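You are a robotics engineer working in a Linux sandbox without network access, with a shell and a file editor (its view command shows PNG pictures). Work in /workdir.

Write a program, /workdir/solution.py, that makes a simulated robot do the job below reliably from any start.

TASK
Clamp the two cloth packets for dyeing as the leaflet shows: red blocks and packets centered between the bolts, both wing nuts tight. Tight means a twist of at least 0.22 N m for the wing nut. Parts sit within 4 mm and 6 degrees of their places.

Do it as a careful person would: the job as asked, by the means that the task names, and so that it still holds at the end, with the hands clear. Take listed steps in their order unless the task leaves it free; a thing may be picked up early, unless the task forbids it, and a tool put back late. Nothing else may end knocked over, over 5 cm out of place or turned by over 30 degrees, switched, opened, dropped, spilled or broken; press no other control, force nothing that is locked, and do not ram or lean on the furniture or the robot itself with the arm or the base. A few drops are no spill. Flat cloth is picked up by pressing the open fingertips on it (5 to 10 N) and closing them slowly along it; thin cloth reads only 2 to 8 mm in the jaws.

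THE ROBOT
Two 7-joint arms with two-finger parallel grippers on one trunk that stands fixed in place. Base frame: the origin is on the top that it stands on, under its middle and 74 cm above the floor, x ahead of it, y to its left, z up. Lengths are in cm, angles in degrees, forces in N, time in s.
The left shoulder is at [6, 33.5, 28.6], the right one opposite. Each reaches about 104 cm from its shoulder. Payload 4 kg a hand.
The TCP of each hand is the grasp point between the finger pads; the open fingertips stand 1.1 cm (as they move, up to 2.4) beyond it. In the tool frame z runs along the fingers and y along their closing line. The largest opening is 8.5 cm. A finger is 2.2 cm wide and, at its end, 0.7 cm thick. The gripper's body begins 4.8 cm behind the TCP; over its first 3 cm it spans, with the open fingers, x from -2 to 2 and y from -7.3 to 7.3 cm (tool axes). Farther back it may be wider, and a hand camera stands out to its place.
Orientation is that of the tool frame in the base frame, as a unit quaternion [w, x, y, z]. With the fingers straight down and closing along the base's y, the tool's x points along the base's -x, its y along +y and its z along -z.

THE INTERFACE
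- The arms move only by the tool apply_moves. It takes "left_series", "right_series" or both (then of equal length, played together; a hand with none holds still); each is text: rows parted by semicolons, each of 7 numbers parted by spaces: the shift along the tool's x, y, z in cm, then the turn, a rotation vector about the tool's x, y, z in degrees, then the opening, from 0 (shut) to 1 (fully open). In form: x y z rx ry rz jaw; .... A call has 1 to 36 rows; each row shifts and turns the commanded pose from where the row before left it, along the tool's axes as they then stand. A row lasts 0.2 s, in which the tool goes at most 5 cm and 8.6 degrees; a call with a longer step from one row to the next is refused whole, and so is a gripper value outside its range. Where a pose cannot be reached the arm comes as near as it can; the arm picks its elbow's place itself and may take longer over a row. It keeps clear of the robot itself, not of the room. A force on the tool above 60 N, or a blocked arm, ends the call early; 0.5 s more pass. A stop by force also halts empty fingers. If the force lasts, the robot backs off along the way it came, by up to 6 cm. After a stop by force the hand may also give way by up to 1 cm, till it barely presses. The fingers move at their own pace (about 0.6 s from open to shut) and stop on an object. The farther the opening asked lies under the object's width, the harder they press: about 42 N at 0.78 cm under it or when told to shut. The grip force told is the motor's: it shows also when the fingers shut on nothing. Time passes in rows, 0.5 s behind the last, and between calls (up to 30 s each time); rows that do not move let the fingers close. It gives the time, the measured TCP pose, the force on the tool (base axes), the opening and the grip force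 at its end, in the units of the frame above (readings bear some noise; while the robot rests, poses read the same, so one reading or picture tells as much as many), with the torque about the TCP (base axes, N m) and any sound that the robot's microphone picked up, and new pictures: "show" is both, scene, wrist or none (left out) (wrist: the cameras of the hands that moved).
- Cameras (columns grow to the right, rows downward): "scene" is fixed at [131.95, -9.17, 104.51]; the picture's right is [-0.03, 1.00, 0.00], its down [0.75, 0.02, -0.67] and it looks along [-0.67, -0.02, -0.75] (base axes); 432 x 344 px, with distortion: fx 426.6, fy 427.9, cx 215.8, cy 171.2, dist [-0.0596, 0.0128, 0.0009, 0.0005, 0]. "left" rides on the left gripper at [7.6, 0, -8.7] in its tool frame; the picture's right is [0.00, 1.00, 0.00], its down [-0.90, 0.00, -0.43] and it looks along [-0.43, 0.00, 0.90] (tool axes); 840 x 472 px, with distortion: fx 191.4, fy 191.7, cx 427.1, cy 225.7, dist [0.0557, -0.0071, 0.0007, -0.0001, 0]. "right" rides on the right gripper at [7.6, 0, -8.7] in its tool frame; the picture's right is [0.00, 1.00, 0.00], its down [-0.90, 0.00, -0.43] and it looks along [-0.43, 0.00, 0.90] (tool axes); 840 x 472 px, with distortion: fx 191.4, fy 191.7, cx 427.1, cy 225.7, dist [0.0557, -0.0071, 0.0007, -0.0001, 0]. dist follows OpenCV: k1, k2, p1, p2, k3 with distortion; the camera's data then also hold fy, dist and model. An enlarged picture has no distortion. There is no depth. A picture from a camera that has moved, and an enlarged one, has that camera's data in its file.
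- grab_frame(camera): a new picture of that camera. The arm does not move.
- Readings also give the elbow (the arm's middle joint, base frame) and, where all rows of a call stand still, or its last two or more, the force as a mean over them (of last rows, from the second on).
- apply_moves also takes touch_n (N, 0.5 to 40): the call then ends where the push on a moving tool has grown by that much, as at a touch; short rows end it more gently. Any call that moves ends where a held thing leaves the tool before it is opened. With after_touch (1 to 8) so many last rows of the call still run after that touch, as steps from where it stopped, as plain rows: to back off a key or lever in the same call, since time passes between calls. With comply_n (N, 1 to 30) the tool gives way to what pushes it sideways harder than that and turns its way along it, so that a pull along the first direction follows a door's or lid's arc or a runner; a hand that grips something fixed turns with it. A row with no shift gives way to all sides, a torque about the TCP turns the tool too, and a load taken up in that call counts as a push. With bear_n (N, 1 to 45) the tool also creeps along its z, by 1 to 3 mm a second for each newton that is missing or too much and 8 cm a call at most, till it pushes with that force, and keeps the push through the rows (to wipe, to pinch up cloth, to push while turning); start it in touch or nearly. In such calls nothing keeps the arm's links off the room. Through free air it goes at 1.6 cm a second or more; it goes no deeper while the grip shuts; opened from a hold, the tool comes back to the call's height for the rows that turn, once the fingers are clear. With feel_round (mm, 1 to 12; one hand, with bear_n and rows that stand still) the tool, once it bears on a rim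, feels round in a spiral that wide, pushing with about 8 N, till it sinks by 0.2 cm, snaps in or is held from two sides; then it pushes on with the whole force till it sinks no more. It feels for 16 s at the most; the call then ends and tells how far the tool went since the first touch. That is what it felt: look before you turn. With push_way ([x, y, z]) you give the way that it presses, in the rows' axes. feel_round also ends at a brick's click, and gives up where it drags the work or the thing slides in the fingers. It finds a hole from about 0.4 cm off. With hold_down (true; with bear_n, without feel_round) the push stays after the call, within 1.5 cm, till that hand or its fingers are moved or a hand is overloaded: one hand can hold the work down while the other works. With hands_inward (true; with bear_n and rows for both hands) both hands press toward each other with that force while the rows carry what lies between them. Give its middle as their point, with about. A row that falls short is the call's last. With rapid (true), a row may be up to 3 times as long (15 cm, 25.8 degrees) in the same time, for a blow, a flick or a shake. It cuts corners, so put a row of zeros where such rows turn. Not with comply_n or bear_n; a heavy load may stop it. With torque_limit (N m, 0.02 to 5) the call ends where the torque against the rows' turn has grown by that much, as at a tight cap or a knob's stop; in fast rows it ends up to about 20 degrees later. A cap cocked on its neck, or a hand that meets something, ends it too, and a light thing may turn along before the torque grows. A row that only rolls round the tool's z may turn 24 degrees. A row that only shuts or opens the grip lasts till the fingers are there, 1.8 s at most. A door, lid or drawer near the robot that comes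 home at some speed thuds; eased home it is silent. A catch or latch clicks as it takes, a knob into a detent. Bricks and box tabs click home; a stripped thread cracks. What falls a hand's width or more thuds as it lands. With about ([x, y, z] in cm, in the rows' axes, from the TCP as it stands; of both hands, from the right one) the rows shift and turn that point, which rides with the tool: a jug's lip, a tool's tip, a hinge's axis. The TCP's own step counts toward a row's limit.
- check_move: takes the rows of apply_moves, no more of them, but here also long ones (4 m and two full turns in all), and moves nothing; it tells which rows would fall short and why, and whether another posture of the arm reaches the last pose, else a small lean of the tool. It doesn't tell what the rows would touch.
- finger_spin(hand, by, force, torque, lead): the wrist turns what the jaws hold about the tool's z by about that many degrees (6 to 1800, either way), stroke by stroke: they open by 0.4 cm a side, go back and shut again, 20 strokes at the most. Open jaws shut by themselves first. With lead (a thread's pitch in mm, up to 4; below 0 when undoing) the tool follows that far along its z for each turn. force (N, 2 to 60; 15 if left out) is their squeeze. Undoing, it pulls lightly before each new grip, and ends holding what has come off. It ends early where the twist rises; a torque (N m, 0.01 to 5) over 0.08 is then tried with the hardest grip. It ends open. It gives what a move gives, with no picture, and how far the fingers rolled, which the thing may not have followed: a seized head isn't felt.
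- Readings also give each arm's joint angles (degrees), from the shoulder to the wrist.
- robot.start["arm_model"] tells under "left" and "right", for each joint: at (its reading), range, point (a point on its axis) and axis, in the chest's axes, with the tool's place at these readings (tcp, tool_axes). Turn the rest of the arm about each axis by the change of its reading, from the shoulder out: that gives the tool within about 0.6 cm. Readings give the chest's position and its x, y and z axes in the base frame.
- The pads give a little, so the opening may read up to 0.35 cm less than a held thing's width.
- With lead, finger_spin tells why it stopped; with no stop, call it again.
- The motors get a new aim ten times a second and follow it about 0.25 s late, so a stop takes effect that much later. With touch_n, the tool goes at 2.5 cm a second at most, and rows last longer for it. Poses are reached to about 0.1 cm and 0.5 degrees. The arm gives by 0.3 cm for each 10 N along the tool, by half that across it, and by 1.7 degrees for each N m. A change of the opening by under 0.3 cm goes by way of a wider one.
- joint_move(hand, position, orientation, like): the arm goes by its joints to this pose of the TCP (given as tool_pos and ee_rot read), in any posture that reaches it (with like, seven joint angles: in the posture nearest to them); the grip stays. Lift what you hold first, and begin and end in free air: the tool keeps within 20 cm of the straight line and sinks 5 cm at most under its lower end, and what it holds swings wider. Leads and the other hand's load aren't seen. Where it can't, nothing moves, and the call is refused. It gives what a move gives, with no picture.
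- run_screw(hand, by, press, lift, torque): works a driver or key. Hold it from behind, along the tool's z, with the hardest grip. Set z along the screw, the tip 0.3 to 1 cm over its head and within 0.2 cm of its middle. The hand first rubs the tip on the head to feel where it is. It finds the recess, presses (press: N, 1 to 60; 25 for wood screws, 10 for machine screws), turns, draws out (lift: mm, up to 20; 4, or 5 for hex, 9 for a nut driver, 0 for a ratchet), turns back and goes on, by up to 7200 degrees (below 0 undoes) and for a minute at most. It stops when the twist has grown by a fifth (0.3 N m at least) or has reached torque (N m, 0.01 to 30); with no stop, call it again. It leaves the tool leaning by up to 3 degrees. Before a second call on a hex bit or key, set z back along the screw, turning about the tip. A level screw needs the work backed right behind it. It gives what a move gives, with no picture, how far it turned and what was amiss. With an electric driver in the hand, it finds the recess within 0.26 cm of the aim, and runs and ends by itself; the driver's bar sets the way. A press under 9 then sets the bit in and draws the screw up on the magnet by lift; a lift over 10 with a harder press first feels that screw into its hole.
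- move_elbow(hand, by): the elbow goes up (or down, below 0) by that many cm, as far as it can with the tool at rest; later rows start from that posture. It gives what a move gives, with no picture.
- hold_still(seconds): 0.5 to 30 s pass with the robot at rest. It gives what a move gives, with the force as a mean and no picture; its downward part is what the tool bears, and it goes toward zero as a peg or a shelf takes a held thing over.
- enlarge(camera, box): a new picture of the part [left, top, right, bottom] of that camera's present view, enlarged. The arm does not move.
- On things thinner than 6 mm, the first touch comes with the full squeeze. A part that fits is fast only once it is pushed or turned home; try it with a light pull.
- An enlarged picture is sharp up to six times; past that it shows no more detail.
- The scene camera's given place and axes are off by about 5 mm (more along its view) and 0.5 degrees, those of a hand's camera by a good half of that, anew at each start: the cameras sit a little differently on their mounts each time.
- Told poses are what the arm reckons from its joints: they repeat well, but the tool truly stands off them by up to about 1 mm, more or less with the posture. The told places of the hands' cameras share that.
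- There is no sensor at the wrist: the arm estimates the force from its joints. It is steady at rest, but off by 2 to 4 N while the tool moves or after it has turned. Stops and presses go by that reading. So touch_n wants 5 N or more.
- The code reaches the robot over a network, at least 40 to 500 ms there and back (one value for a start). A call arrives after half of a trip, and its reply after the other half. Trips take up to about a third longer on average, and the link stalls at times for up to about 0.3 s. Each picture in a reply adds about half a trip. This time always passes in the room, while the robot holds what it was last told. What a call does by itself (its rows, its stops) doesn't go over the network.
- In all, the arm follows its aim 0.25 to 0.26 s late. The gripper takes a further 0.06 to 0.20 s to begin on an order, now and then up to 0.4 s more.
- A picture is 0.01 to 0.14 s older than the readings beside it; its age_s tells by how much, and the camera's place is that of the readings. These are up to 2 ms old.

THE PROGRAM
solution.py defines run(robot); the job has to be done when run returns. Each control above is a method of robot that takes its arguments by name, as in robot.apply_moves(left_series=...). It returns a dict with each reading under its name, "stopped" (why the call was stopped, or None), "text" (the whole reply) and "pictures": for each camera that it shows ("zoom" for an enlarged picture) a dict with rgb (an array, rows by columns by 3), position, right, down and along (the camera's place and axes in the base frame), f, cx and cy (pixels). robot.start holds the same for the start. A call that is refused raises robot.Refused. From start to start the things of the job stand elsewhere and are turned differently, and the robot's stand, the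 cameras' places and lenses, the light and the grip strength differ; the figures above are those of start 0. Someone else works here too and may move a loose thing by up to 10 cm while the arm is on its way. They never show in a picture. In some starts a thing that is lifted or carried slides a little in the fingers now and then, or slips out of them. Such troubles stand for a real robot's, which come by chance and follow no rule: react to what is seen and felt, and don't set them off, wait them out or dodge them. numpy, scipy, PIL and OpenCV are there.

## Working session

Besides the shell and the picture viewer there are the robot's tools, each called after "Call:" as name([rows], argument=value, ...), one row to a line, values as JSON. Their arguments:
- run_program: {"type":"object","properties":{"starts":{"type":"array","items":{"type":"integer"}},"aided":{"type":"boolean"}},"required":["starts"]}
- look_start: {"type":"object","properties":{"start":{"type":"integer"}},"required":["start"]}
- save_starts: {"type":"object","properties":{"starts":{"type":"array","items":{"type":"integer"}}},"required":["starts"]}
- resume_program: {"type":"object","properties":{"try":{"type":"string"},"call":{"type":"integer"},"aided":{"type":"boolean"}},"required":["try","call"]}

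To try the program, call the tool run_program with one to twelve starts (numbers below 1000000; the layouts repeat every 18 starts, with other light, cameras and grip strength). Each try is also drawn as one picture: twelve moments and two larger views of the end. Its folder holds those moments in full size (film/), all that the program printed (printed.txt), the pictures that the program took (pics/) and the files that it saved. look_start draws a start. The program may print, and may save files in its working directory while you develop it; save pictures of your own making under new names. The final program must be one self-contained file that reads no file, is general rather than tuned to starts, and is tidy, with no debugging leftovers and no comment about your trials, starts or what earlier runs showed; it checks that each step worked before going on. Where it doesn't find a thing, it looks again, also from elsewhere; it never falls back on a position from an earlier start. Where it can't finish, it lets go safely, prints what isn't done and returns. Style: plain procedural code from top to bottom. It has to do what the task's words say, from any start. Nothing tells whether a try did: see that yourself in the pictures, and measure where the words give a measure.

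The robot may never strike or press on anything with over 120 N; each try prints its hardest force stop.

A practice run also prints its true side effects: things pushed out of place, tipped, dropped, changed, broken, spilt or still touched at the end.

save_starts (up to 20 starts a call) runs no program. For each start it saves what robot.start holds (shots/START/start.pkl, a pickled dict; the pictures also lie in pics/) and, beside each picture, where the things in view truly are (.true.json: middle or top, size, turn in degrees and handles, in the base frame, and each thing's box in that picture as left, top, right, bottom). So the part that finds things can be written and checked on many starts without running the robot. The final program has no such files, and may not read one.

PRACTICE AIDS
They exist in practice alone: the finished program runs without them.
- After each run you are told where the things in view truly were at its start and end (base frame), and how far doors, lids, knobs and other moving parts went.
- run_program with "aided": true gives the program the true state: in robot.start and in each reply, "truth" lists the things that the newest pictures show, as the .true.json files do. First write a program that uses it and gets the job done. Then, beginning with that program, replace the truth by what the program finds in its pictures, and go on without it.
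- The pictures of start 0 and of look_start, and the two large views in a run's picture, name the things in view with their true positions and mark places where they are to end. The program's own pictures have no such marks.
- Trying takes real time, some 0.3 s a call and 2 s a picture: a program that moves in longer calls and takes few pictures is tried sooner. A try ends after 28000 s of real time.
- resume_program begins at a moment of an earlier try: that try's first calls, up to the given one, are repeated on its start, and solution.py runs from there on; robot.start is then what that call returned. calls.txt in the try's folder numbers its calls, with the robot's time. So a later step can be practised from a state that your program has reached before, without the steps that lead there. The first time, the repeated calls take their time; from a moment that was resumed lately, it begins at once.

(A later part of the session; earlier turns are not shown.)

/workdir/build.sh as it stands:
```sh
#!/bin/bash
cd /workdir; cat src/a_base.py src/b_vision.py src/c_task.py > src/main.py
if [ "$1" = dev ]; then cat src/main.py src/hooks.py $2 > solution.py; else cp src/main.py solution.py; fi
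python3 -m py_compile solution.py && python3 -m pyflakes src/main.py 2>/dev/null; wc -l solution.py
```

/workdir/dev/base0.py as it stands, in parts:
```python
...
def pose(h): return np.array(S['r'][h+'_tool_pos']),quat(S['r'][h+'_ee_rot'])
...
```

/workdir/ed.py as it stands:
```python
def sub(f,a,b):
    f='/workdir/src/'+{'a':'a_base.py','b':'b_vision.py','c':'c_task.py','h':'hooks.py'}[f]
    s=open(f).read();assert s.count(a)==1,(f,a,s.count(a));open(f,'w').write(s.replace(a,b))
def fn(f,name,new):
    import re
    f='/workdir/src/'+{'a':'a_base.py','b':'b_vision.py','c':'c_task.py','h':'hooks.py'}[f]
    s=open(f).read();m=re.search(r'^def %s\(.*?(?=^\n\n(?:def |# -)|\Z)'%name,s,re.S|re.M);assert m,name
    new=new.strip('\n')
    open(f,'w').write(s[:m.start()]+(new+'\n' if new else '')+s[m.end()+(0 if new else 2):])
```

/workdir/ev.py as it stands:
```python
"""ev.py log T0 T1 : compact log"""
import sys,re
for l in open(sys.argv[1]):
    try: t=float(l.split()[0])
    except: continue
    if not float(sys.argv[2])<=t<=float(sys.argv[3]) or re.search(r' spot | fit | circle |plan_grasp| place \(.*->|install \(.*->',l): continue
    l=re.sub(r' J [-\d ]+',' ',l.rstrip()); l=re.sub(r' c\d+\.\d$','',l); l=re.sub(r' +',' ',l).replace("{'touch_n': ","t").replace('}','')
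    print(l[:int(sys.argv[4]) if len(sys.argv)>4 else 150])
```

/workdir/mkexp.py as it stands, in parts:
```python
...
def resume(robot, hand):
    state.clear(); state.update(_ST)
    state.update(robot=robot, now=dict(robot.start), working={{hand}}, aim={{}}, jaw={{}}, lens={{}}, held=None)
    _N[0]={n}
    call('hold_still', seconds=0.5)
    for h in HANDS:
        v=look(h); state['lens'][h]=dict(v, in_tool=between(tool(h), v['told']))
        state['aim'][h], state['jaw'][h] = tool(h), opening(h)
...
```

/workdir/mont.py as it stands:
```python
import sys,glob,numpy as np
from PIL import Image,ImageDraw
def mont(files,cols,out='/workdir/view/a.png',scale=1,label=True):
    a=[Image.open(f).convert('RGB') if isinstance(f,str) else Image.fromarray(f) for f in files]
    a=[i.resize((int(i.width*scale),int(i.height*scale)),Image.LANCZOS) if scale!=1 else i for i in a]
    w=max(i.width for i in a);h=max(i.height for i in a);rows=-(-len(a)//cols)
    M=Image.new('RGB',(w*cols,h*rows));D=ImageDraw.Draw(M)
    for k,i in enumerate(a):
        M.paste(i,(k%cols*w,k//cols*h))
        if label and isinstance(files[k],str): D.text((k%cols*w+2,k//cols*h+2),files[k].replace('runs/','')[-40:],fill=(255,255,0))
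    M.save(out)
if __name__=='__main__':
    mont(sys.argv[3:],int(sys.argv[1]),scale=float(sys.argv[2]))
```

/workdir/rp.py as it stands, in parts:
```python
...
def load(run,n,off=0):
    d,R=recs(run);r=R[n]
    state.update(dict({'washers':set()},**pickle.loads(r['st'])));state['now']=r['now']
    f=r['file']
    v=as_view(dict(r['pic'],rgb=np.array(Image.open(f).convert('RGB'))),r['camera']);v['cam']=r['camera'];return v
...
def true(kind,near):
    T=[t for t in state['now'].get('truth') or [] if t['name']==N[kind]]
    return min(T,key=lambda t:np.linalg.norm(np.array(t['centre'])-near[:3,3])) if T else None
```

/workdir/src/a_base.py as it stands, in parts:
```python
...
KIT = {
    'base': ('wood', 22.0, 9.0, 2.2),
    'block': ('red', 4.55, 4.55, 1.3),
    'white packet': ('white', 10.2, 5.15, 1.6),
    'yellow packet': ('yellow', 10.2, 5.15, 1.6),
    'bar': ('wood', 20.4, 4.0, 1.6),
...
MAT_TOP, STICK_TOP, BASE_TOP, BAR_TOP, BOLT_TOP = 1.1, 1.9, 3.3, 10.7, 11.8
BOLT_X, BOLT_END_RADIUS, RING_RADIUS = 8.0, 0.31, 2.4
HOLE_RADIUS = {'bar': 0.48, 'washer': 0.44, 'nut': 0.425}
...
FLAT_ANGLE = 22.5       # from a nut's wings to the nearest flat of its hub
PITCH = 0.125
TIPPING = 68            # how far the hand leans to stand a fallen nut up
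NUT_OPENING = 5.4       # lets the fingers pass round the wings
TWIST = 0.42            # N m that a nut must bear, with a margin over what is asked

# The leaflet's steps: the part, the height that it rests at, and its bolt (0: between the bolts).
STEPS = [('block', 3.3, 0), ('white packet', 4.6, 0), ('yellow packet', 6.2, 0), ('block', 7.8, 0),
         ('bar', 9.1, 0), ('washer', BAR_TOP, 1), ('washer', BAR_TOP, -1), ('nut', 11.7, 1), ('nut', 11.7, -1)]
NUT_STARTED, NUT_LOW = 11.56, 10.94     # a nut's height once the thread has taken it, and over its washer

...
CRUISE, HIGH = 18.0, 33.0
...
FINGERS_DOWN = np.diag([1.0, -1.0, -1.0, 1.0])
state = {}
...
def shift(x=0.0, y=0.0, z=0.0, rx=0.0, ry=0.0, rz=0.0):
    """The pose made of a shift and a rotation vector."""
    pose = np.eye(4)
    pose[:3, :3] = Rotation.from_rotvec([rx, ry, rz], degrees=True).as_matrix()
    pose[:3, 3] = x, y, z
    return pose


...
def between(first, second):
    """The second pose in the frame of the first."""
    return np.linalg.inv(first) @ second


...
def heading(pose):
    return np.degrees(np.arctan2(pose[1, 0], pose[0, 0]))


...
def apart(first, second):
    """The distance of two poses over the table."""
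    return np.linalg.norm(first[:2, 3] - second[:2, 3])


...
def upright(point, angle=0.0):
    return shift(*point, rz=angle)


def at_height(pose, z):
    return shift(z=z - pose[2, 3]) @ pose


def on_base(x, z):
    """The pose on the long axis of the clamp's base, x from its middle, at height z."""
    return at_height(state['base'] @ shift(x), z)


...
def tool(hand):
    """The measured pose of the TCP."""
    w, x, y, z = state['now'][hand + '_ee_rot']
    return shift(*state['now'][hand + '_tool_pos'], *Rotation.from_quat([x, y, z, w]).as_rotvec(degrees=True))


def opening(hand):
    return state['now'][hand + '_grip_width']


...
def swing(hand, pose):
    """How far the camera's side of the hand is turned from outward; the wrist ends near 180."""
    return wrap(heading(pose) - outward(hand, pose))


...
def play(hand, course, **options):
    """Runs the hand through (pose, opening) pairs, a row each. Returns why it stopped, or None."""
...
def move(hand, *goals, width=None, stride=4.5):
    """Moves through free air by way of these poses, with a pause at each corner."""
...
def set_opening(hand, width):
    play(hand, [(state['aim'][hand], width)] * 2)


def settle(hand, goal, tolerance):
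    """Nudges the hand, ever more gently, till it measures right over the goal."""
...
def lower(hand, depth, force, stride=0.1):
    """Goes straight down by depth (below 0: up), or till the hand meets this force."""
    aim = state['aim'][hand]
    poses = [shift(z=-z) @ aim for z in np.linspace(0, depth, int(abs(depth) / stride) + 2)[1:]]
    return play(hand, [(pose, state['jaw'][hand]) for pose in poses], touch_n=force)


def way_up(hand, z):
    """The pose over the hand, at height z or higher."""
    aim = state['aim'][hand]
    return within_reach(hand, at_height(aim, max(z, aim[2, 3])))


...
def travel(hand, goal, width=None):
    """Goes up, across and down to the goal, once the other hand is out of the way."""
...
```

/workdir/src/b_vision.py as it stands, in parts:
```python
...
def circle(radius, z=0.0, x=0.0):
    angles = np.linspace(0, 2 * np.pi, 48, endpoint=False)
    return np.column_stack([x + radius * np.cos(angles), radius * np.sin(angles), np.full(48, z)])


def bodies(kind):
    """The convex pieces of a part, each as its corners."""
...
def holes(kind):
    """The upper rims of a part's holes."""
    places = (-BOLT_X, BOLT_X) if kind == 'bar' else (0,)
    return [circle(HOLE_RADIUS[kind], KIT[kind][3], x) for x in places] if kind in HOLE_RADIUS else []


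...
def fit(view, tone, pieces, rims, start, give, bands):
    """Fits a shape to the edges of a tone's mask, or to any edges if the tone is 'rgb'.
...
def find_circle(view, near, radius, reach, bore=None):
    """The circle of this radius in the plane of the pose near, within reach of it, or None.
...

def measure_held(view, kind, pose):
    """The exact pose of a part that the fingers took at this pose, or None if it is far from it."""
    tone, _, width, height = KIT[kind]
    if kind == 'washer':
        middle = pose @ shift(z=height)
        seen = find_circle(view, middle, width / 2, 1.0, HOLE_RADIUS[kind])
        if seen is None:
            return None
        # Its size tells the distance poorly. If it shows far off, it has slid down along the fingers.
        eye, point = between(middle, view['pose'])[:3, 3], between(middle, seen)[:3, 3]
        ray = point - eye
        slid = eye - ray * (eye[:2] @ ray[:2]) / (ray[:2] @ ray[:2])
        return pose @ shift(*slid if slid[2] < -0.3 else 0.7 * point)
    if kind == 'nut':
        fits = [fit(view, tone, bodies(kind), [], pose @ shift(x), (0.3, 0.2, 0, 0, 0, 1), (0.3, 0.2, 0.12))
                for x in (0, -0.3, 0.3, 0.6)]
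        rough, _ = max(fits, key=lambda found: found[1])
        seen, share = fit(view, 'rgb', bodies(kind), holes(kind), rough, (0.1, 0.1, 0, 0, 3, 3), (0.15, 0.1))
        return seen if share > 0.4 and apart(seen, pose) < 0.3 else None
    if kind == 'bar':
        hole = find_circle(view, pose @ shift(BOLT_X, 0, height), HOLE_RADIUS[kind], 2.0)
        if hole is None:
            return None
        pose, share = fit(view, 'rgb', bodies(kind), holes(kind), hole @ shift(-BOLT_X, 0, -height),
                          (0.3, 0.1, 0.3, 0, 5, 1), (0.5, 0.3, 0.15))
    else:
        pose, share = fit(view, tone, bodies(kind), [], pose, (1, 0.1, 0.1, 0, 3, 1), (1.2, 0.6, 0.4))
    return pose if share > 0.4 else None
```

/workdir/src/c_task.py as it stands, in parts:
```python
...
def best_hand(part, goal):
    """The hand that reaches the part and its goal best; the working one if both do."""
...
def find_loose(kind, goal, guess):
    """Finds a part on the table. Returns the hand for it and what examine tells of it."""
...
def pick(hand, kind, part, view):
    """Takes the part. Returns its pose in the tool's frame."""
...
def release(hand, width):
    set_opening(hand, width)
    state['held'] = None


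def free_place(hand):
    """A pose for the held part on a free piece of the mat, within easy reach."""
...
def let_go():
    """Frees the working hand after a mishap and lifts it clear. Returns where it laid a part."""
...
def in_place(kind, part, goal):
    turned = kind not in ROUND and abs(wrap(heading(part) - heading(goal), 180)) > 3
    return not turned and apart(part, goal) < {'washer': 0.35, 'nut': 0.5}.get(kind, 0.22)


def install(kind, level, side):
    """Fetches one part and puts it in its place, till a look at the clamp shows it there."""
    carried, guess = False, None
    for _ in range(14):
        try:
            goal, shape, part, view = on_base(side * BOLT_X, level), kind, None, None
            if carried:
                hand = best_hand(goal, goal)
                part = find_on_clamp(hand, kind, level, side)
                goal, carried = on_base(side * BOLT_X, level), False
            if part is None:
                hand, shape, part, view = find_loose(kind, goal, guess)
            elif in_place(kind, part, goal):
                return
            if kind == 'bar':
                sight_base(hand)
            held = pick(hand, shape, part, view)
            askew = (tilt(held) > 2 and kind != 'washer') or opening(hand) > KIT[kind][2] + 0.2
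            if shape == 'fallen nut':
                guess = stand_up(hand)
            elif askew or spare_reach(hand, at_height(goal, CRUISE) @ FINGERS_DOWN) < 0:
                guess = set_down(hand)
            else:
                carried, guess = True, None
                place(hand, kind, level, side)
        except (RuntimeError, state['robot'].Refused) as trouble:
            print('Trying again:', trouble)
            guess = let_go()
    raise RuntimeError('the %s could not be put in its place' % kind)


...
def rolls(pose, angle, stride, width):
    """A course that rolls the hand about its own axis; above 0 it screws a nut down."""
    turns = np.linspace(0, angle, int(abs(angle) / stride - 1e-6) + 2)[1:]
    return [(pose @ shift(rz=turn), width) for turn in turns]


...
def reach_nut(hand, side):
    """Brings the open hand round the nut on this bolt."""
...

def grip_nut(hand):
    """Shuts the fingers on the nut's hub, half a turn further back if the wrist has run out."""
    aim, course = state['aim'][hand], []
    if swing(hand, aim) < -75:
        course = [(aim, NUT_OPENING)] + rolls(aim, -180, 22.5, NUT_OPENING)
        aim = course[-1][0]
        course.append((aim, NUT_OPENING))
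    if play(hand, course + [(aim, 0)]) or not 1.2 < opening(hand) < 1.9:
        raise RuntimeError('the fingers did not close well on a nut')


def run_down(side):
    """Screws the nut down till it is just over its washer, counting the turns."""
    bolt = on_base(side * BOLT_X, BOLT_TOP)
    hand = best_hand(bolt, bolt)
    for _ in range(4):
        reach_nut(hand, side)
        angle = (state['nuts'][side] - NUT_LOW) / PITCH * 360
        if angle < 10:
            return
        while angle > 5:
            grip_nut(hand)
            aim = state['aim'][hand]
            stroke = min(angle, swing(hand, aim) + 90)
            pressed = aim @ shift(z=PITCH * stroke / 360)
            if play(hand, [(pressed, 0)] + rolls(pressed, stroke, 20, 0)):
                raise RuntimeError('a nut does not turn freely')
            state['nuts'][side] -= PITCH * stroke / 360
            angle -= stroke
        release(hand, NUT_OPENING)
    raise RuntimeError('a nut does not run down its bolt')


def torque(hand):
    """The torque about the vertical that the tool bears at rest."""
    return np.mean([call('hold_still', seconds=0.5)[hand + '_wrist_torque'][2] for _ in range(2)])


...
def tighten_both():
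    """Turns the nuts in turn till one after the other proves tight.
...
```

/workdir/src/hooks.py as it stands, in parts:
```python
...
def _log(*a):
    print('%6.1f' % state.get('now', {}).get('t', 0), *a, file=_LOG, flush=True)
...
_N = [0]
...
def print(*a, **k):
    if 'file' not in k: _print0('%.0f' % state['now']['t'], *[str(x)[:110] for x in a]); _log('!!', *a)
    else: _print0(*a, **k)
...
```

```bash
cd /workdir && python3 ev.py runs/026_start388/log.txt 286 335 200 | cut -c1-230; python3 ev.py runs/026_start388/log.txt 335 545 300 | grep packet | grep -o '^ *[0-9.]*\|packet([^)]*)\|p base([^)]*)' | tr '\n' ' ' | cut -c1-1500
```

```text
 288.2 #157 l 31 D[51.66 -1.23 15.65|h90.8 t0.2] w 1.43 F [2.2, 0.7, 0.4] Tz -0.07 
 288.2 truth ng nut(51.7 -1.3 14.2 y-67.0 t0)
 288.2 measure_held (view158 nut [51.65 -1.26 13.00|h113.3 t0.2]) -> [51.72 -1.46 13.00|h113.8 t1.4] cmd [-0.21 0.01 -0. -0. 1.31 0.52] TRUE [51.7, -1.3, 14.2] y-67.0 t0 z13.2
 288.2 fix_bolt (view158 1) -> True [51.54 -5.00 1.10|h90.2 t0.0] TRUE [51.5, -5.0, 6.4] y90.0 t0 z1.1
 290.3 #159 l 5 D[51.45 3.22 15.09|h90.8 t0.2] w 1.43 F [-0.2, 0.9, -1.5] Tz -0.04 
 290.3 truth ng nut(51.5 3.2 13.7 y-67.0 t0)
 293.6 #160 l 14 t6 D[51.36 3.25 14.10|h90.8 t0.2] w 1.43 F [-2.5, -0.1, -0.3] Tz 0.01 stopped in row 14 (left hand): the force on the tool changed by as much as was asked; the commanded pose now lies
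 293.6 truth block(51.3 -4.6 8.4 y-176.0 t0) mp bar(51.6 -4.8 9.9 y-89.0 t0) ng nut(51.4 3.1 12.7 y-67.0 t0) p base(51.5 -4.9 6.4 y91.0 t0) packet(51.4 -4.5 5.4 y93.0 t0) packet(51.4 -4.5 7.0 y93.0 t0
 300.6 #161 l 32 {'bear_n': 4 D[51.56 3.13 14.02|h-159.2 t0.1] w 1.43 F [0.4, 5.2, 4.5] Tz 0.05 
 300.6 truth block(51.4 -4.6 8.4 y-177.0 t0) mp bar(51.8 -4.8 9.9 y-90.0 t0) ng nut(51.7 3.2 12.6 y43.0 t0) p base(51.7 -4.8 6.4 y90.0 t0) packet(51.6 -4.5 5.4 y92.0 t0) packet(51.6 -4.5 7.0 y93.0 t0)
 301.9 #162 l 2 D[51.31 2.86 13.81|h-159.2 t0.0] w 5.37 F [1.3, 2.6, 3.2] Tz 0.05 
 306.5 #163 l 20 D[45.19 7.23 18.01|h-33.9 t0.2] w 5.37 F [2.1, -1.6, -0.1] Tz -0.16 
 306.5 measure (view164 nut [51.52 3.00 11.70|h90.2 t0.0] 0.90) -> [51.68 3.14 11.70|h43.4 t0.0] TRUE [51.7, 3.2, 12.6] y43.0 t0 z11.5
 306.5 find_on_clamp (left nut 11.70 1) -> [51.68 3.14 11.70|h43.4 t0.0] 
 306.5 == run_down (1)
 307.6 #165 l 1 D[45.20 7.23 18.00|h-33.9 t0.2] w 5.37 F [2.1, -1.2, -0.3] Tz -0.15 
 307.6 measure (view166 nut [51.52 3.00 11.56|h90.2 t0.0]) -> [51.68 3.15 11.56|h43.5 t0.0] TRUE [51.7, 3.2, 12.6] y43.0 t0 z11.5
 310.2 #167 l 9 D[51.73 3.18 17.02|h21.0 t0.1] w 5.37 F [-0.4, 0.2, -0.6] Tz -0.04 
 312.4 #169 l 7 t8 D[51.73 3.12 14.39|h21.0 t0.1] w 5.37 F [0.4, -0.1, 2.0] Tz 0.05 
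 312.4 reach_nut (left 1) -> None {1: 11.56
 313.8 #170 l 1 D[51.70 3.16 14.37|h21.0 t0.1] w 1.43 F [-0.3, 1.3, 1.7] Tz 0.03 
 316.8 #171 l 9 D[51.76 3.23 14.34|h-123.8 t0.2] w 1.43 F [-3.0, 1.6, 0.5] Tz 0.11 
 316.8 truth block(51.5 -4.5 8.4 y-178.0 t0) mp bar(51.8 -4.7 9.9 y-90.0 t0) ng nut(51.8 3.3 12.5 y-101.0 t0) p base(51.8 -4.7 6.4 y90.0 t0) packet(51.6 -4.4 5.4 y92.0 t0) packet(51.6 -4.4 7.0 y92.0 t
 321.3 #172 l 11 D[51.71 3.15 14.29|h56.5 t0.4] w 1.43 F [-0.6, -0.8, 3.2] Tz -0.04 
 321.3 truth packet(51.6 -4.4 5.4 y91.0 t0)
 324.3 #173 l 11 D[51.93 3.29 14.32|h-123.5 t0.3] w 1.43 F [0.4, 4.9, 1.2] Tz 0.08 
 324.3 truth block(51.5 -4.5 8.5 y-178.0 t0) mp bar(51.9 -4.8 9.9 y-90.0 t0) ng nut(51.9 3.2 12.6 y79.0 t0) p base(51.8 -4.8 6.5 y89.0 t0) packet(51.7 -4.4 7.0 y92.0 t0) washer(51.9 3.2 10.8 y126.0 t0
 329.2 #174 l 11 D[51.79 3.12 14.27|h56.5 t0.3] w 1.43 F [1.4, 0.0, 0.8] Tz 0.08 
 329.2 truth mp bar(51.9 -4.7 9.9 y-90.0 t0) ng nut(51.9 3.3 12.5 y79.0 t0) p base(51.8 -4.7 6.4 y89.0 t0) packet(51.7 -4.4 5.4 y91.0 t0) washer(51.9 3.2 10.8 y125.0 t0)
 332.2 #175 l 11 D[51.94 3.28 14.24|h-123.7 t0.5] w 1.43 F [-1.0, 3.0, 4.3] Tz 0.05 
 332.2 truth block(51.5 -4.6 8.4 y-178.0 t0) mp bar(51.9 -4.8 9.9 y-91.0 t0) ng nut(51.9 3.2 12.4 y-102.0 t0) packet(51.7 -4.5 5.4 y91.0 t0) washer(51.7 -12.9 10.8 y44.0 t0) washer(51.9 3.1 10.8 y125.
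 336.6 packet(51.6 -4.5 7.0 y92.0 t0)  347.1 packet(51.6 -4.5 5.4 y91.0 t0)  382.4 packet(51.5 -4.4 5.4 y92.0 t0) packet(51.5 -4.4 7.0 y92.0 t0)  436.8 p base(51.9 -4.8 6.4 y89.0 t0) packet(51.8 -4.4 5.4 y91.0 t0) packet(51.8 -4.4 7.0 y92.0 t0)  455.1 p base(52.0 -4.8 6.4 y89.0 t0) packet(51.9 -4.4 5.4 y92.0 t0) packet(51.9 -4.4 7.0 y92.0 t0)  471.1 packet(51.9 -4.5 5.4 y92.0 t0)  479.2 packet(51.9 -4.5 5.4 y91.0 t0)  492.4 packet(51.8 -4.5 5.4 y91.0 t0) packet(51.8 -4.5 7.0 y92.0 t0)  527.7 packet(51.9 -4.5 7.0 y92.0 t0) 
```

```bash
cd /workdir && cat > t.py <<'E'
import re,glob,numpy as np,collections
np.set_printoptions(precision=2,suppress=True,linewidth=200)
H={'block':.65,'white packet':.8,'yellow packet':.8,'bar':.8,'washer':.1,'nut':1.05}
G=collections.defaultdict(list);W=collections.defaultdict(list)
for f in sorted(glob.glob('runs/017*/log.txt')+glob.glob('runs/02[156]*/log.txt')):
    w=None
    for l in open(f):
        m=re.search(r'#\d+ . \d+ .* w (\S+)',l)
        if m: w=float(m[1])
        m=re.search(r'measure_held \(view\d+ ([a-z ]+) \[(\S+) (\S+) (\S+)\|h(\S+) .*?-> (None|\[(\S+) (\S+) (\S+)\|).*TRUE \[(\S+), (\S+), (\S+)\]',l)
        if not m: continue
        k=m[1];e=np.array([float(m[i]) for i in (2,3,4)]);t=np.array([float(m[i]) for i in (10,11,12)])-[0,0,H[k]];a=np.radians(float(m[5])-(22.5 if k=='nut' else 0))
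        R=np.array([[np.cos(a),np.sin(a),0],[-np.sin(a),np.cos(a),0],[0,0,1]]);d=R@(t-e)
        s=R@(np.array([float(m[i]) for i in (7,8,9)])-e) if m[7] else np.full(3,np.nan)
        if np.linalg.norm(d)>0.24: print(f[5:17],l.split()[0],k,'true',d,'seen',s,w)
        else: G[k].append(np.r_[d,s]);W[k].append(w)
for k in G: x=np.array(G[k]);print(k,len(x),'mean',np.nanmean(x,0),'sd',np.nanstd(x,0),'sd diff',np.nanstd(x[:,:3]-x[:,3:],0),'w',min(W[k]),max(W[k]))
E
python3 t.py
```

```text
017_start0/l 87.5 white packet true [-0.    0.04 -0.85] seen [-0.    0.14 -0.88] 5.2
017_start4/l 128.8 yellow packet true [-0.02  0.01 -0.69] seen [ 0.13  0.04 -0.79] 5.2
017_start5/l 116.1 yellow packet true [ 0.24 -0.04 -0.02] seen [-0.04  0.08 -0.22] 5.21
021_start1/l 91.7 white packet true [-0.05 -0.05 -0.67] seen [-0.    0.06 -0.69] 5.18
021_start1/l 477.5 nut true [-0.08  0.03  0.27] seen [-0.2  0.   0. ] 1.44
025_start369 308.2 nut true [-0.05 -0.    0.53] seen [nan nan nan] 1.44
026_start381 97.3 white packet true [-0.06 -0.1  -0.36] seen [-0.07 -0.02 -0.45] 5.21
026_start381 443.4 nut true [ 0.01  0.02 -0.28] seen [ 0.24 -0.02  0.  ] 1.43
026_start381 493.4 nut true [ 0.04  0.03 -0.24] seen [ 0.04 -0.04  0.  ] 1.43
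026_start382 123.8 yellow packet true [ 0.07 -0.08 -0.43] seen [-0.    0.01 -0.61] 5.18
026_start386 288.3 bar true [-0.03  0.04  0.89] seen [0.13 0.46 0.18] 4.2
026_start388 424.2 nut true [-0.03 -0.03  0.27] seen [-0.28 -0.03  0.  ] 1.43
026_start394 104.9 white packet true [ 0.05  0.05 -0.28] seen [-0.04  0.03 -0.24] 5.2
block 64 mean [ 0.01  0.    0.02 -0.05  0.   -0.03] sd [0.06 0.04 0.04 0.07 0.06 0.05] sd diff [0.08 0.07 0.05] w 4.43 4.61
yellow packet 29 mean [ 0.03 -0.    0.01 -0.03  0.01 -0.19] sd [0.06 0.04 0.04 0.06 0.05 0.04] sd diff [0.06 0.06 0.05] w 5.18 5.22
bar 32 mean [ 0.   -0.    0.   -0.02  0.03 -0.03] sd [0.08 0.04 0.03 0.06 0.03 0.03] sd diff [0.06 0.04 0.04] w 3.99 4.13
white packet 29 mean [-0.01  0.    0.02 -0.01  0.02 -0.05] sd [0.06 0.04 0.04 0.06 0.04 0.03] sd diff [0.06 0.07 0.04] w 5.18 5.22
washer 62 mean [-0.   -0.    0.03 -0.06  0.01 -0.02] sd [0.06 0.05 0.05 0.14 0.04 0.1 ] sd diff [0.14 0.06 0.1 ] w 2.2 2.42
nut 58 mean [-0.01  0.01  0.02 -0.03 -0.01 -0.01] sd [0.07 0.04 0.05 0.15 0.05 0.05] sd diff [0.15 0.06 0.06] w 1.43 1.44
```

```bash
cd /workdir && cat > t.py <<'E'
from rp import *
import re
def old(view,pose):
    fits = [fit(view, 'yellow', bodies('nut'), [], pose @ shift(x), (0.3, 0.2, 0, 0, 0, 1), (0.3, 0.2, 0.12)) for x in (0, -0.3, 0.3, 0.6)]
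    rough, _ = max(fits, key=lambda found: found[1])
    return fit(view, 'rgb', bodies('nut'), holes('nut'), rough, (0.1, 0.1, 0, 0, 3, 3), (0.15, 0.1))
def new(view,pose,g):
    fits = [fit(view, 'yellow', bodies('nut'), [], pose @ shift(z=z), (0.02, 0.1, 0.3, 0, 0, 1), (0.3, 0.2, 0.12)) for z in (0, -0.4, 0.4, -0.8,0.8)]
    rough, _ = max(fits, key=lambda found: found[1])
    return fit(view, 'rgb', bodies('nut'), holes('nut'), rough, g, (0.15, 0.1, 0.07))
A=[]
for d in sorted(glob.glob('runs/02[156]_*')):
    run=os.path.basename(d); L=open(d+'/log.txt').read()
    for m in re.finditer(r'measure_held \(view(\d+) nut',L):
        v=load(run,int(m[1])); p=tool(v['cam'])@state['held'][1]; t=true('nut',p); fr=upright(p[:3,3],heading(tool(v['cam'])))
        tr=between(fr,upright(t['centre']))[:3,3]-[0,0,1.05]
        o=[old(v,p),new(v,p,(0.1,0.1,0.3,0,3,3)),new(v,p,(0.1,0.1,0.3,0,0,3)),new(v,p,(0.005,0.1,0.3,0,0,3))]
        row=np.r_[tr[[0,2]],np.concatenate([np.r_[between(fr,q)[[0,2],3],s] for q,s in o])]
        if abs(tr[2])>0.17: print(run[-3:],row)
        else: A.append(row)
A=np.array(A);print('mean',A.mean(0));print('sd  ',A.std(0));print('min ',A.min(0));print('max ',A.max(0),len(A))
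E
python3 t.py
```

```text
rt1 [-0.08  0.27 -0.2  -0.    0.78 -0.09  0.14  0.74 -0.06  0.16  0.72 -0.06  0.16  0.72]
369 [-0.05  0.53 -0.48  0.    0.66 -0.13  0.39  0.73 -0.08  0.43  0.71 -0.08  0.43  0.7 ]
381 [ 0.02 -0.28  0.25  0.    0.66 -0.05 -0.32  0.73 -0.03 -0.3   0.73 -0.03 -0.3   0.73]
381 [ 0.05 -0.24  0.05 -0.    0.71 -0.15 -0.23  0.77 -0.14 -0.22  0.76 -0.14 -0.22  0.76]
388 [-0.03  0.27 -0.29  0.    0.75 -0.12  0.22  0.76 -0.1   0.22  0.75 -0.1   0.22  0.75]
mean [-0.01  0.02 -0.05 -0.    0.78 -0.1  -0.06  0.75 -0.06 -0.04  0.73 -0.07 -0.05  0.73]
sd   [0.07 0.05 0.05 0.   0.03 0.04 0.05 0.04 0.04 0.06 0.05 0.04 0.05 0.05]
min  [-0.14 -0.08 -0.2  -0.    0.71 -0.18 -0.17  0.65 -0.15 -0.15  0.59 -0.15 -0.15  0.58]
max  [ 0.15  0.17  0.07  0.    0.83 -0.01  0.16  0.83  0.02  0.2   0.82  0.02  0.17  0.82] 56
```

```bash
cd /workdir && python3 ev.py runs/026_start388/log.txt 868 916 260 | sed -E 's/ (packet|block|washer|mp bar)\([^)]*\)//g; s/stopped in row ([0-9]+).*/STOP\1/' | grep -v 'truth$' | cut -c1-130
```

```text
 869.3 torque (left) -> 0.19 
 870.7 #477 l 2 D[52.32 3.13 13.78|h7.3 t0.3] w 5.37 F [-0.7, 0.5, -2.3] Tz -0.03 
 872.8 torque (left) -> -0.02 
 874.0 #480 l 1 D[52.32 3.13 13.79|h7.6 t0.3] w 1.43 F [-0.7, 0.0, -2.9] Tz 0.03 
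 875.0 #481 l 8 {'torque_limit': 0.62 D[52.38 3.14 13.79|h6.5 t0.1] w 1.43 F [-0.3, 0.5, 0.1] Tz -0.04 STOP3
 875.0 truth ng nut(52.4 3.2 11.9 y-149.0 t0) p base(52.1 -4.8 6.4 y88.0 t0)
 877.1 torque (left) -> 0.15 
 878.5 #484 l 2 D[52.37 3.13 13.80|h6.7 t0.1] w 5.37 F [-0.6, 0.0, -0.7] Tz -0.06 
 880.7 torque (left) -> -0.05 
 881.9 #487 l 1 D[52.37 3.14 13.80|h6.8 t0.1] w 1.43 F [-0.7, -0.6, -0.9] Tz -0.06 
 882.9 #488 l 8 {'torque_limit': 0.62 D[52.40 3.15 13.78|h6.0 t0.0] w 1.43 F [-0.2, 0.8, -0.5] Tz 0.27 STOP3
 885.0 torque (left) -> 0.16 
 886.6 #491 l 2 D[52.40 3.15 13.79|h5.7 t0.2] w 5.37 F [0.3, 0.4, -0.8] Tz -0.04 
 888.8 torque (left) -> -0.03 
 890.2 #494 l 1 D[52.40 3.16 13.79|h6.0 t0.1] w 1.43 F [0.0, 0.4, -1.2] Tz 0.12 
 891.3 #495 l 8 {'torque_limit': 0.62 D[52.46 3.17 13.79|h4.2 t0.1] w 1.43 F [-0.4, -0.2, 1.5] Tz 0.13 STOP3
 891.3 truth ng nut(52.5 3.2 11.9 y-151.0 t0) p base(52.2 -4.8 6.4 y88.0 t0)
 893.4 torque (left) -> 0.21 
 894.8 #498 l 2 D[52.47 3.17 13.81|h4.5 t0.2] w 5.37 F [-0.7, -0.1, 1.6] Tz 0.03 
 897.0 torque (left) -> 0.03 
 898.3 #501 l 1 D[52.46 3.17 13.80|h4.7 t0.2] w 1.43 F [-0.6, -0.3, 1.7] Tz 0.03 
 899.3 #502 l 8 {'torque_limit': 0.62 D[52.51 3.18 13.80|h3.3 t0.2] w 1.43 F [1.2, 0.3, 0.3] Tz -0.06 STOP3
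 899.3 truth ng nut(52.6 3.2 11.9 y-152.0 t0) p base(52.2 -4.8 6.4 y87.0 t0)
 901.5 torque (left) -> 0.06 
 902.9 #505 l 2 D[52.51 3.19 13.83|h3.7 t0.2] w 5.37 F [0.2, -0.4, -0.3] Tz -0.03 
 905.0 torque (left) -> 0.00 
 906.2 #508 l 1 D[52.51 3.19 13.82|h3.7 t0.2] w 1.43 F [0.9, -0.3, -0.1] Tz 0.17 
 907.2 #509 l 10 {'torque_limit': 0.62 D[52.57 3.20 13.82|h2.4 t0.3] w 1.43 F [0.2, 0.1, 0.9] Tz 0.12 STOP3
 907.2 truth ng nut(51.8 -12.8 11.9 y-146.0 t0) ng nut(52.6 3.2 11.9 y-153.0 t0)
 909.4 torque (left) -> 0.08 
 910.8 #512 l 2 D[52.51 3.16 13.83|h2.2 t0.4] w 5.37 F [-0.8, 0.6, 0.9] Tz 0.07 
 913.0 torque (left) -> 0.06 
 913.0 turn_nut (left 1 120) -> False 
 914.2 #515 r 3 D[56.41 -14.83 8.90|h-1.4 t19.9] w 0.0 F [1.6, 0.2, -0.8] Tz -0.18 
 914.2 == let_go ()
 915.8 #516 l 1 D[52.41 3.20 17.85|h2.2 t0.2] w 5.37 F [-1.0, -1.2, 1.2] Tz 0.11 
```

```bash
cd /workdir && cat > tw.py <<'E'
"""tw.py RUNPREFIX : per pass: steps as turned-angle/twist, * if stopped"""
import sys,re,glob
for f in sorted(glob.glob('/workdir/runs/'+sys.argv[1]+'*/log.txt')):
    out=[f[-16:-8]];T=[];h=None
    for l in open(f):
        m=re.search(r'== tighten \((\S+)',l)
        if m: out.append('|'+('A' if m[1]=='-1' else 'B'))
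        m=re.search(r'#\d+ \w \d+ (.*?)D\[.*?\|h(\S+)',l)
        if m:
            if 'torque_limit' in m[1] or 'stopped' in l and 'torque' in l: st='*' if 'stopped' in l else ''; d=(h-float(m[2])+180)%360-180
            h=float(m[2])
        m=re.search(r' torque \(\w+\) -> (\S+)',l)
        if m:
            T.append(float(m[1]))
            if len(T)==2: out.append('%.0f%s:%.0f'%(d,st,100*(T[0]-T[1])));T=[]
    print(*out)
E
python3 tw.py 026
```

```text
start380 |A 15:0 35:-1 10:-2 |B 15:7 35:-5 35:13 35:1 |A 15:-1 35:1 35:5 35:6 |B 14:19 20:17 19:26 12*:26 18:68 |A 3*:35 2*:9 2*:28 1*:12 20*:55
start381 |A 15:-11 35:0 10:-4 |B 15:1 35:7 35:-5 35:-8 |A 15:-8 35:-15 35:5 35:22 |B 14:20 19:19 19:40 20:51 |A 4*:34 4*:34 12*:24 15*:63
start382 |A 15:0 35:-9 10:13 |B 15:2 35:8 35:-1 35:-5 |A 15:0 35:5 35:9 34:26 |B 15:10 34:42 |A 5*:30 19:67
start383 |A 15:-2 35:10 10:13 |B 15:-1 35:-3 35:-3 35:-4 |A 15:-5 35:-1 35:-6 35:7 |B 15:12 35:26 12*:19 10*:36 14*:20 2*:35 |A 4*:17 1*:32 2*:25 2*:25 1*:17 3*:28 2*:21 |B 3*:32 2*:22 4*:35 3*:45 |A 3*:20 1*:19 1*:50
start385 |A 15:2 35:13 10:13 |B 15:-2 35:-5 35:-1 35:2 |A 15:5 35:0 35:11 34:16 |B 14:18 19:28 19:47 |A 5*:38 19:45
start386 |A 15:1 35:3 10:1 |B 15:2 35:8 35:-7 35:4 |A 15:0 35:1 34:8 34:7 |B 15:25 20:28 19:15 14*:4 11*:23 |A 4*:29 2*:30 4*:23 5*:27 5*:40 18*:66 |B 5*:41 4*:38 2*:53
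start387 |A 15:-3 35:1 10:2 |B 15:-13 35:4 35:-2 35:-3 |A 15:0 35:-2 35:8 34:10 |B 14:10 34:51 |A 5*:18 2*:10 14*:37 4*:37 17*:55
start388 |A 15:1 35:-4 10:1 |B 15:1 35:10 35:0 35:-3 |A 15:-3 35:4 35:0 35:7 |B 15:8 34:22 19:33 14*:20 2*:15 2*:14 |A 14:48 |B 3*:21 1*:20 1*:19 2*:18 1*:6 1*:2 |A 3*:4 15*:15 6*:31 19:68 |B 3*:47
start390 |A 15:-1 35:5 10:2 |B 15:-1 35:-3 35:2 35:6 |A 15:-4 35:5 35:6 34:23 |B 14:21 19:27 18*:28 14*:42 8*:30 3*:36 2*:39 |A 4*:27 2*:39 4*:31 3*:36 3*:35 4*:35 2*:52 |B 3*:36 4*:42 2*:51
start391 |A 15:13 35:7 10:0 |B 15:1 35:6 35:3 35:1 |A 15:-3 35:-3 35:14 35:29 |B 15:8 34:28 19:51 |A 6*:32 7*:42 19:48
start393 |A 15:16 20:3 25:3 |B 15:5 35:-6 35:0 35:-1 |A 15:5 35:0 35:2 34:18 |B 15:19 19:34 20:50 |A 9*:20 17*:35 1*:18 1*:36 2*:35 2*:26 2*:48
start394 |A 15:1 35:3 10:-2 |B 15:2 35:1 35:-2 35:-1 |A 15:-4 35:4 35:18 20:-2 14:27 |B 14:13 34:43 |A 4*:17 12*:39 3*:37 2*:37 3*:28 19:65
```

```bash
cd /workdir && cat > t.py <<'E'
from rp import *
import re
A=[]
for d in sorted(glob.glob('runs/02[156]_*')):
    run=os.path.basename(d); L=open(d+'/log.txt').read()
    for m in re.finditer(r'measure_held \(view(\d+) washer',L):
        v=load(run,int(m[1])); p=tool(v['cam'])@state['held'][1]; t=true('washer',p); fr=upright(p[:3,3],heading(tool(v['cam'])))
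        tr=between(fr,upright(t['centre']))[:3,3]-[0,0,.1]
        c=find_circle(v,p@shift(z=.2),1.2,1.0,0.44)@shift(z=-.2)
        o=[(c,0),fit(v,'rgb',bodies('washer'),holes('washer'),c,(0.1,0.1,0.3,0,0,0),(0.15,0.1,0.07)),fit(v,'rgb',[],[circle(1.2,.2),circle(.44,.2)],c,(0.1,0.1,0.3,0,0,0),(0.15,0.1,0.07))]
        row=np.r_[tr[[0,2]],np.concatenate([np.r_[between(fr,q)[[0,2],3],s] for q,s in o])]
        if abs(tr[2])>0.17: print(run[-3:],row)
        else: A.append(row)
A=np.array(A);print('mean',A.mean(0));print('sd  ',A.std(0));print('min ',A.min(0));print('max ',A.max(0),len(A))
E
python3 t.py; sed -n '/^def seat/,/^def in_place/p' src/c_task.py
```

```text
377 [ 0.07  0.18 -0.06  0.    0.   -0.36 -0.37  0.6  -0.22 -0.22  0.77]
mean [-0.    0.03 -0.03 -0.    0.   -0.3  -0.32  0.74 -0.15 -0.14  0.81]
sd   [0.06 0.05 0.04 0.   0.   0.12 0.14 0.07 0.07 0.08 0.1 ]
min  [-0.12 -0.06 -0.19 -0.    0.   -0.49 -0.54  0.53 -0.28 -0.25  0.53]
max  [ 0.1   0.17  0.04  0.    0.   -0.07  0.17  0.92  0.06  0.19  0.95] 57
def seat(hand, held, level):
    """Lowers the held part till it touches. Returns whether it is then down at this level."""
    depth = (tool(hand) @ held)[2, 3] - level + 0.6
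    lower(hand, depth, 8 if state['held'][0] == 'bar' else 6, stride=0.1)
    return (tool(hand) @ held)[2, 3] < level + 0.6


def place(hand, kind, level, side):
    """Brings the held part to its place on the clamp and lets go once it rests there."""
    _, length, width, height = KIT[kind]
    away = outward(hand, on_base(side * BOLT_X, level))
    angle = away + wrap(heading(state['base']) - away, 180)
    near = 1 if abs(wrap(angle - heading(state['base']))) < 90 else -1
    aside = shift(y=4 * near * np.sign(between(state['base'], tool(hand))[1, 3]) * (kind == 'bar'))
    if side:
        angle, near, aside = away + (125 + FLAT_ANGLE) * (kind == 'nut'), side, shift(-4, 1.5 * (kind == 'nut'))
    clear = BOLT_TOP + 1.2 if kind in HOLE_RADIUS else level + 2
    held = state['held'][1]
    carry(hand, within_reach(hand, upright(on_base(side * BOLT_X, clear)[:3, 3], angle) @ aside @ np.linalg.inv(held)), side)

    pose = tool(hand) @ held
    view = look_at(hand, np.vstack([box(pose, max(length / 2, 2) + 0.8, width / 2 + 0.6, -0.5, height + 1),
                                    box(on_base(near * BOLT_X, BOLT_TOP), 1.3, 1.3)]))
    pose = measure_held(view, kind, pose) if abs(opening(hand) - width) < 0.3 else None
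    if pose is None:
        raise RuntimeError('the %s has shifted in the fingers' % kind)
    held = between(tool(hand), pose)
    state['held'] = (kind, held)
    if tilt(held) > {'nut': 6, 'washer': 40}.get(kind, 15):
        raise RuntimeError('the %s sits askew in the fingers' % kind)
    if not fix_bolt(view, near):
        raise RuntimeError('the bolt is no longer where it was')
    if tilt(held) < 3 or side:
        held = shift(*held[:3, 3]) @ FINGERS_DOWN @ shift(rz=heading(FINGERS_DOWN @ held))

    target = upright(on_base(side * BOLT_X, clear - 0.6)[:3, 3], angle) @ np.linalg.inv(held)
    move(hand, shift(z=0.6) @ target, target, stride=2)
    settle(hand, target, 0.045 if kind in HOLE_RADIUS else 0.07)
    if not seat(hand, held, level):
        if kind in ('bar', 'washer'):
            play(hand, [(state['aim'][hand], 0)] * 2, bear_n=8, feel_round=3)
        if not seat(hand, held, level):
            raise RuntimeError('the %s does not go down to its place' % kind)
    if kind == 'nut':
        start_nut(hand, held)
    release(hand, NUT_OPENING if kind == 'nut' else width + 1.4)


def in_place(kind, part, goal):
```

```bash
cd /workdir && cat > e.py <<'E'
from ed import *
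fn('b','measure_held','''
def measure_held(view, kind, pose):
    """The exact pose of a part that the fingers took at this pose, or None if it is far from it."""
    tone, _, width, height = KIT[kind]
    if kind == 'washer':
        middle = pose @ shift(z=height)
        seen = find_circle(view, middle, width / 2, 1.0, HOLE_RADIUS[kind])
        if seen is None:
            return None
        # Its size tells the distance poorly. Where it shows is taken for a slide along the fingers.
        eye, point = between(middle, view['pose'])[:3, 3], between(middle, seen)[:3, 3]
        ray = point - eye
        return pose @ shift(*eye - ray * (eye[:2] @ ray[:2]) / (ray[:2] @ ray[:2]))
    if kind == 'nut':
        fits = [fit(view, tone, bodies(kind), [], pose @ shift(z=z), (0.02, 0.1, 0.3, 0, 0, 1), (0.3, 0.2, 0.12))
                for z in (0, -0.4, 0.4)]
        rough, _ = max(fits, key=lambda found: found[1])
        seen, share = fit(view, 'rgb', bodies(kind), holes(kind), rough, (0.1, 0.1, 0.3, 0, 0, 3), (0.15, 0.1, 0.07))
        return seen if share > 0.45 and apart(seen, pose) < 0.3 and abs(seen[2, 3] - pose[2, 3]) < 0.5 else None
    if kind == 'bar':
        hole = find_circle(view, pose @ shift(BOLT_X, 0, height), HOLE_RADIUS[kind], 2.0)
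        if hole is None:
            return None
        seen, share = fit(view, 'rgb', bodies(kind), holes(kind), hole @ shift(-BOLT_X, 0, -height),
                          (0.3, 0.1, 0.3, 0, 5, 1), (0.5, 0.3, 0.15))
    else:
        seen, share = fit(view, tone, bodies(kind), [], pose, (1, 0.1, 0.1, 0, 3, 1), (1.2, 0.6, 0.4))
    return seen if share > 0.4 and abs(between(pose, seen)[1, 3]) < 0.3 else None
''')
fn('c','seat','''
def seat(hand, held, goal):
    """Lowers the held part onto the goal from just over whatever it has to pass."""
    kind = state['held'][0]
    start = at_height(goal, BOLT_TOP + 0.6 if kind in HOLE_RADIUS else goal[2, 3] + 1.4) @ np.linalg.inv(held)
    move(hand, shift(z=0.6) @ start, start, stride=2)
    for _ in range(2):
        settle(hand, start, 0.045 if kind in HOLE_RADIUS else 0.07)
        lower(hand, (tool(hand) @ held)[2, 3] - goal[2, 3] + 0.6, 8 if kind == 'bar' else 6)
        if (tool(hand) @ held)[2, 3] < goal[2, 3] + 0.6:
            return
        move(hand, start, stride=1)
    raise RuntimeError('the %s does not go down to its place' % kind)
''')
import re
s=open('src/c_task.py').read()
a=s.index("    target = upright(on_base(side * BOLT_X, clear - 0.6)"); b=s.index("    if kind == 'nut':\n        start_nut")
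s=s[:a]+"    seat(hand, held, upright(on_base(side * BOLT_X, level)[:3, 3], angle))\n"+s[b:]
open('src/c_task.py','w').write(s)
sub('c',"opening(hand) > KIT[kind][2] + 0.2\n","opening(hand) > KIT[kind][2] + 0.15\n")
sub('c','''def install(kind, level, side):
    """Fetches one part and puts it in its place, till a look at the clamp shows it there."""
    carried, guess = False, None
    for _ in range(14):''','''def install(kind, level, side, carried=False):
    """Fetches one part and puts it in its place, till a look at the clamp shows it there."""
    guess, offered = None, False
    for _ in range(14):''')
sub('c',"""                goal, carried = on_base(side * BOLT_X, level), False
            if part is None:
                hand, shape, part, view = find_loose(kind, goal, guess)
            elif in_place(kind, part, goal):
                return
""","""                goal, carried = on_base(side * BOLT_X, level), False
            if part is None:
                if kind == 'bar' and offered:
                    install(*UNDER_BAR, carried=True)
                hand, shape, part, view = find_loose(kind, goal, guess)
            elif in_place(kind, part, goal):
                return
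""")
sub('c',"carried, guess = True, None\n","carried, offered, guess = True, True, None\n")
sub('a',"NUT_STARTED, NUT_LOW","UNDER_BAR = STEPS[3]\nNUT_STARTED, NUT_LOW")
fn('c','grip_nut','''
def grip_nut(hand, width):
    """Shuts the fingers round the nut's hub to this width, half a turn further back if the wrist has run out."""
    aim, course = state['aim'][hand], []
    if swing(hand, aim) < -75:
        course = [(aim, NUT_OPENING)] + rolls(aim, -180, 22.5, NUT_OPENING)
        aim = course[-1][0]
        course.append((aim, NUT_OPENING))
    if play(hand, course + [(aim, width)]) or not 1.2 < opening(hand) < max(width, KIT['nut'][2]) + 0.4:
        raise RuntimeError('the fingers did not close well on a nut')
''')
fn('c','run_down','''
def run_down(side):
    """Spins the nut down till it is just over its washer, counting the turns.

    The fingers stay ajar and only push the wings round; a firm grip would drag the loose clamp about.
    """
    bolt = on_base(side * BOLT_X, BOLT_TOP)
    hand = best_hand(bolt, bolt)
    for _ in range(4):
        reach_nut(hand, side)
        angle = (state['nuts'][side] - NUT_LOW) / PITCH * 360
        if angle < 10:
            return
        while angle > 5:
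            grip_nut(hand, NUT_AJAR)
            aim = state['aim'][hand]
            stroke = min(angle, swing(hand, aim) + 90)
            lowered = aim @ shift(z=PITCH * stroke / 360)
            if play(hand, [(lowered, NUT_AJAR)] + rolls(lowered, stroke, 20, NUT_AJAR)):
                raise RuntimeError('a nut does not turn freely')
            state['nuts'][side] -= PITCH * stroke / 360
            angle -= stroke
        release(hand, NUT_OPENING)
    raise RuntimeError('a nut does not run down its bolt')
''')
sub('a',"NUT_OPENING = 5.4       # lets the fingers pass round the wings\n","NUT_OPENING = 5.4       # lets the fingers pass round the wings\nNUT_AJAR = 2.3          # leaves the hub free but still catches the wings\n")
sub('a',"TWIST = 0.42            # N m that a nut must bear, with a margin over what is asked\n","TWIST = 0.42            # N m that a nut must bear, with a margin over what is asked\nTWIST_LIMIT = 0.9       # N m at which the turning stops at once\n")
sub('c',"""        grip_nut(hand)
        play(hand, rolls(state['aim'][hand], step, 2.5, 0), torque_limit=TWIST + 0.2)
        held = torque(hand)
        set_opening(hand, NUT_OPENING)
        twist = held - torque(hand)
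        if twist > TWIST:
""","""        grip_nut(hand, 0)
        stopped = play(hand, rolls(state['aim'][hand], step, 2.5, 0), torque_limit=TWIST_LIMIT)
        held = torque(hand)
        set_opening(hand, NUT_OPENING)
        twist = held - torque(hand)
        if twist > (TWIST / 2 if stopped else TWIST):
""")
E
python3 e.py; cat > dev/e1.py <<'E'
def experiment(robot):
    resume(robot,'left')
    state['top']=11.7+1.1; state['nuts'][1]=NUT_STARTED
    move('left', way_up('left',CRUISE))
    run_down(1)
    let_go()
    # knock the second nut over for practice
    for k,(ang,z) in enumerate(((100,2.0),)):
        hand,shape,part,view=find_loose('nut',on_base(-8,11.7),None)
        held=pick(hand,shape,part,view); pl=free_place(hand)
        p=shift(z=2.0)@pl@shift(rz=-FLAT_ANGLE)@shift(z=1)@shift(rx=50)@shift(z=-1)@shift(rz=FLAT_ANGLE)@np.linalg.inv(held)
        travel(hand,shift(z=4)@p); move(hand,p); release(hand,5); move(hand,shift(z=5)@p)
        move(hand,upright([*p[:2,3],CRUISE],heading(p))@FINGERS_DOWN)
    _log('#### fallen', _N[0])
    install('nut',11.7,-1)
    state['nuts'][-1]=NUT_STARTED
    run_down(-1)
    tighten_both()
E
python3 mkexp.py 026_start388 162 dev/e1.py; sed -n 160,165p runs/026_start388/calls.txt | cut -c1-120
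```

```text
160 293.6 s apply_moves
161 300.6 s apply_moves
162 301.9 s apply_moves
163 306.5 s apply_moves
164 306.6 s enlarge
165 307.6 s apply_moves
```

Call:
resume_program(try="026_start388", call=162, aided=true)

```text
start 388: the program ran to its end; ended at 888 s after 324 calls; force stops 0; side effects: none; picture: runs/027_start388/film.png
truly, at the start (base frame, cm): resist block middle [63.5, -24.0, 1.8], turned 90.0 degrees; cloth packet middle [45.4, -27.3, 1.9], turned -75.0 degrees; cloth packet middle [55.0, -28.0, 1.9], turned 86.0 degrees; resist block middle [64.0, -32.5, 1.8], turned 90.0 degrees; clamp bar middle [71.2, -6.5, 1.9], turned -94.0 degrees; steel washer middle [63.5, 15.0, 2.0], turned 90.0 degrees; steel washer middle [55.5, 15.0, 2.0], turned 90.0 degrees; wing nut middle [63.5, 23.0, 2.2], turned 110.0 degrees; wing nut middle [55.5, 23.0, 2.2], turned 130.0 degrees; clamp leaflet middle [25.3, 1.8, 13.3], turned 94.0 degrees; clamp base middle [51.5, -5.0, 6.4], turned 90.0 degrees; project board middle [55.5, -5.0, 1.0], turned 90.0 degrees
truly, at the end (base frame, cm): cloth packet middle [51.6, -4.4, 5.4], turned 90.0 degrees; cloth packet middle [51.6, -4.3, 7.0], turned 90.0 degrees; resist block middle [51.4, -4.4, 8.4], turned -180.0 degrees; clamp bar middle [51.7, -4.7, 9.9], turned -92.0 degrees; steel washer middle [51.4, -12.7, 10.8], turned 42.0 degrees; steel washer middle [52.0, 3.3, 10.8], turned 123.0 degrees; wing nut middle [51.4, -12.7, 11.9], turned -156.0 degrees; wing nut middle [52.0, 3.3, 11.9], turned -152.0 degrees; clamp base middle [51.7, -4.7, 6.4], turned 88.0 degrees; project board middle [55.7, -5.0, 1.0], turned 90.0 degrees; clamp leaflet middle [25.3, 1.8, 13.3],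 turned 94.0 degrees
```

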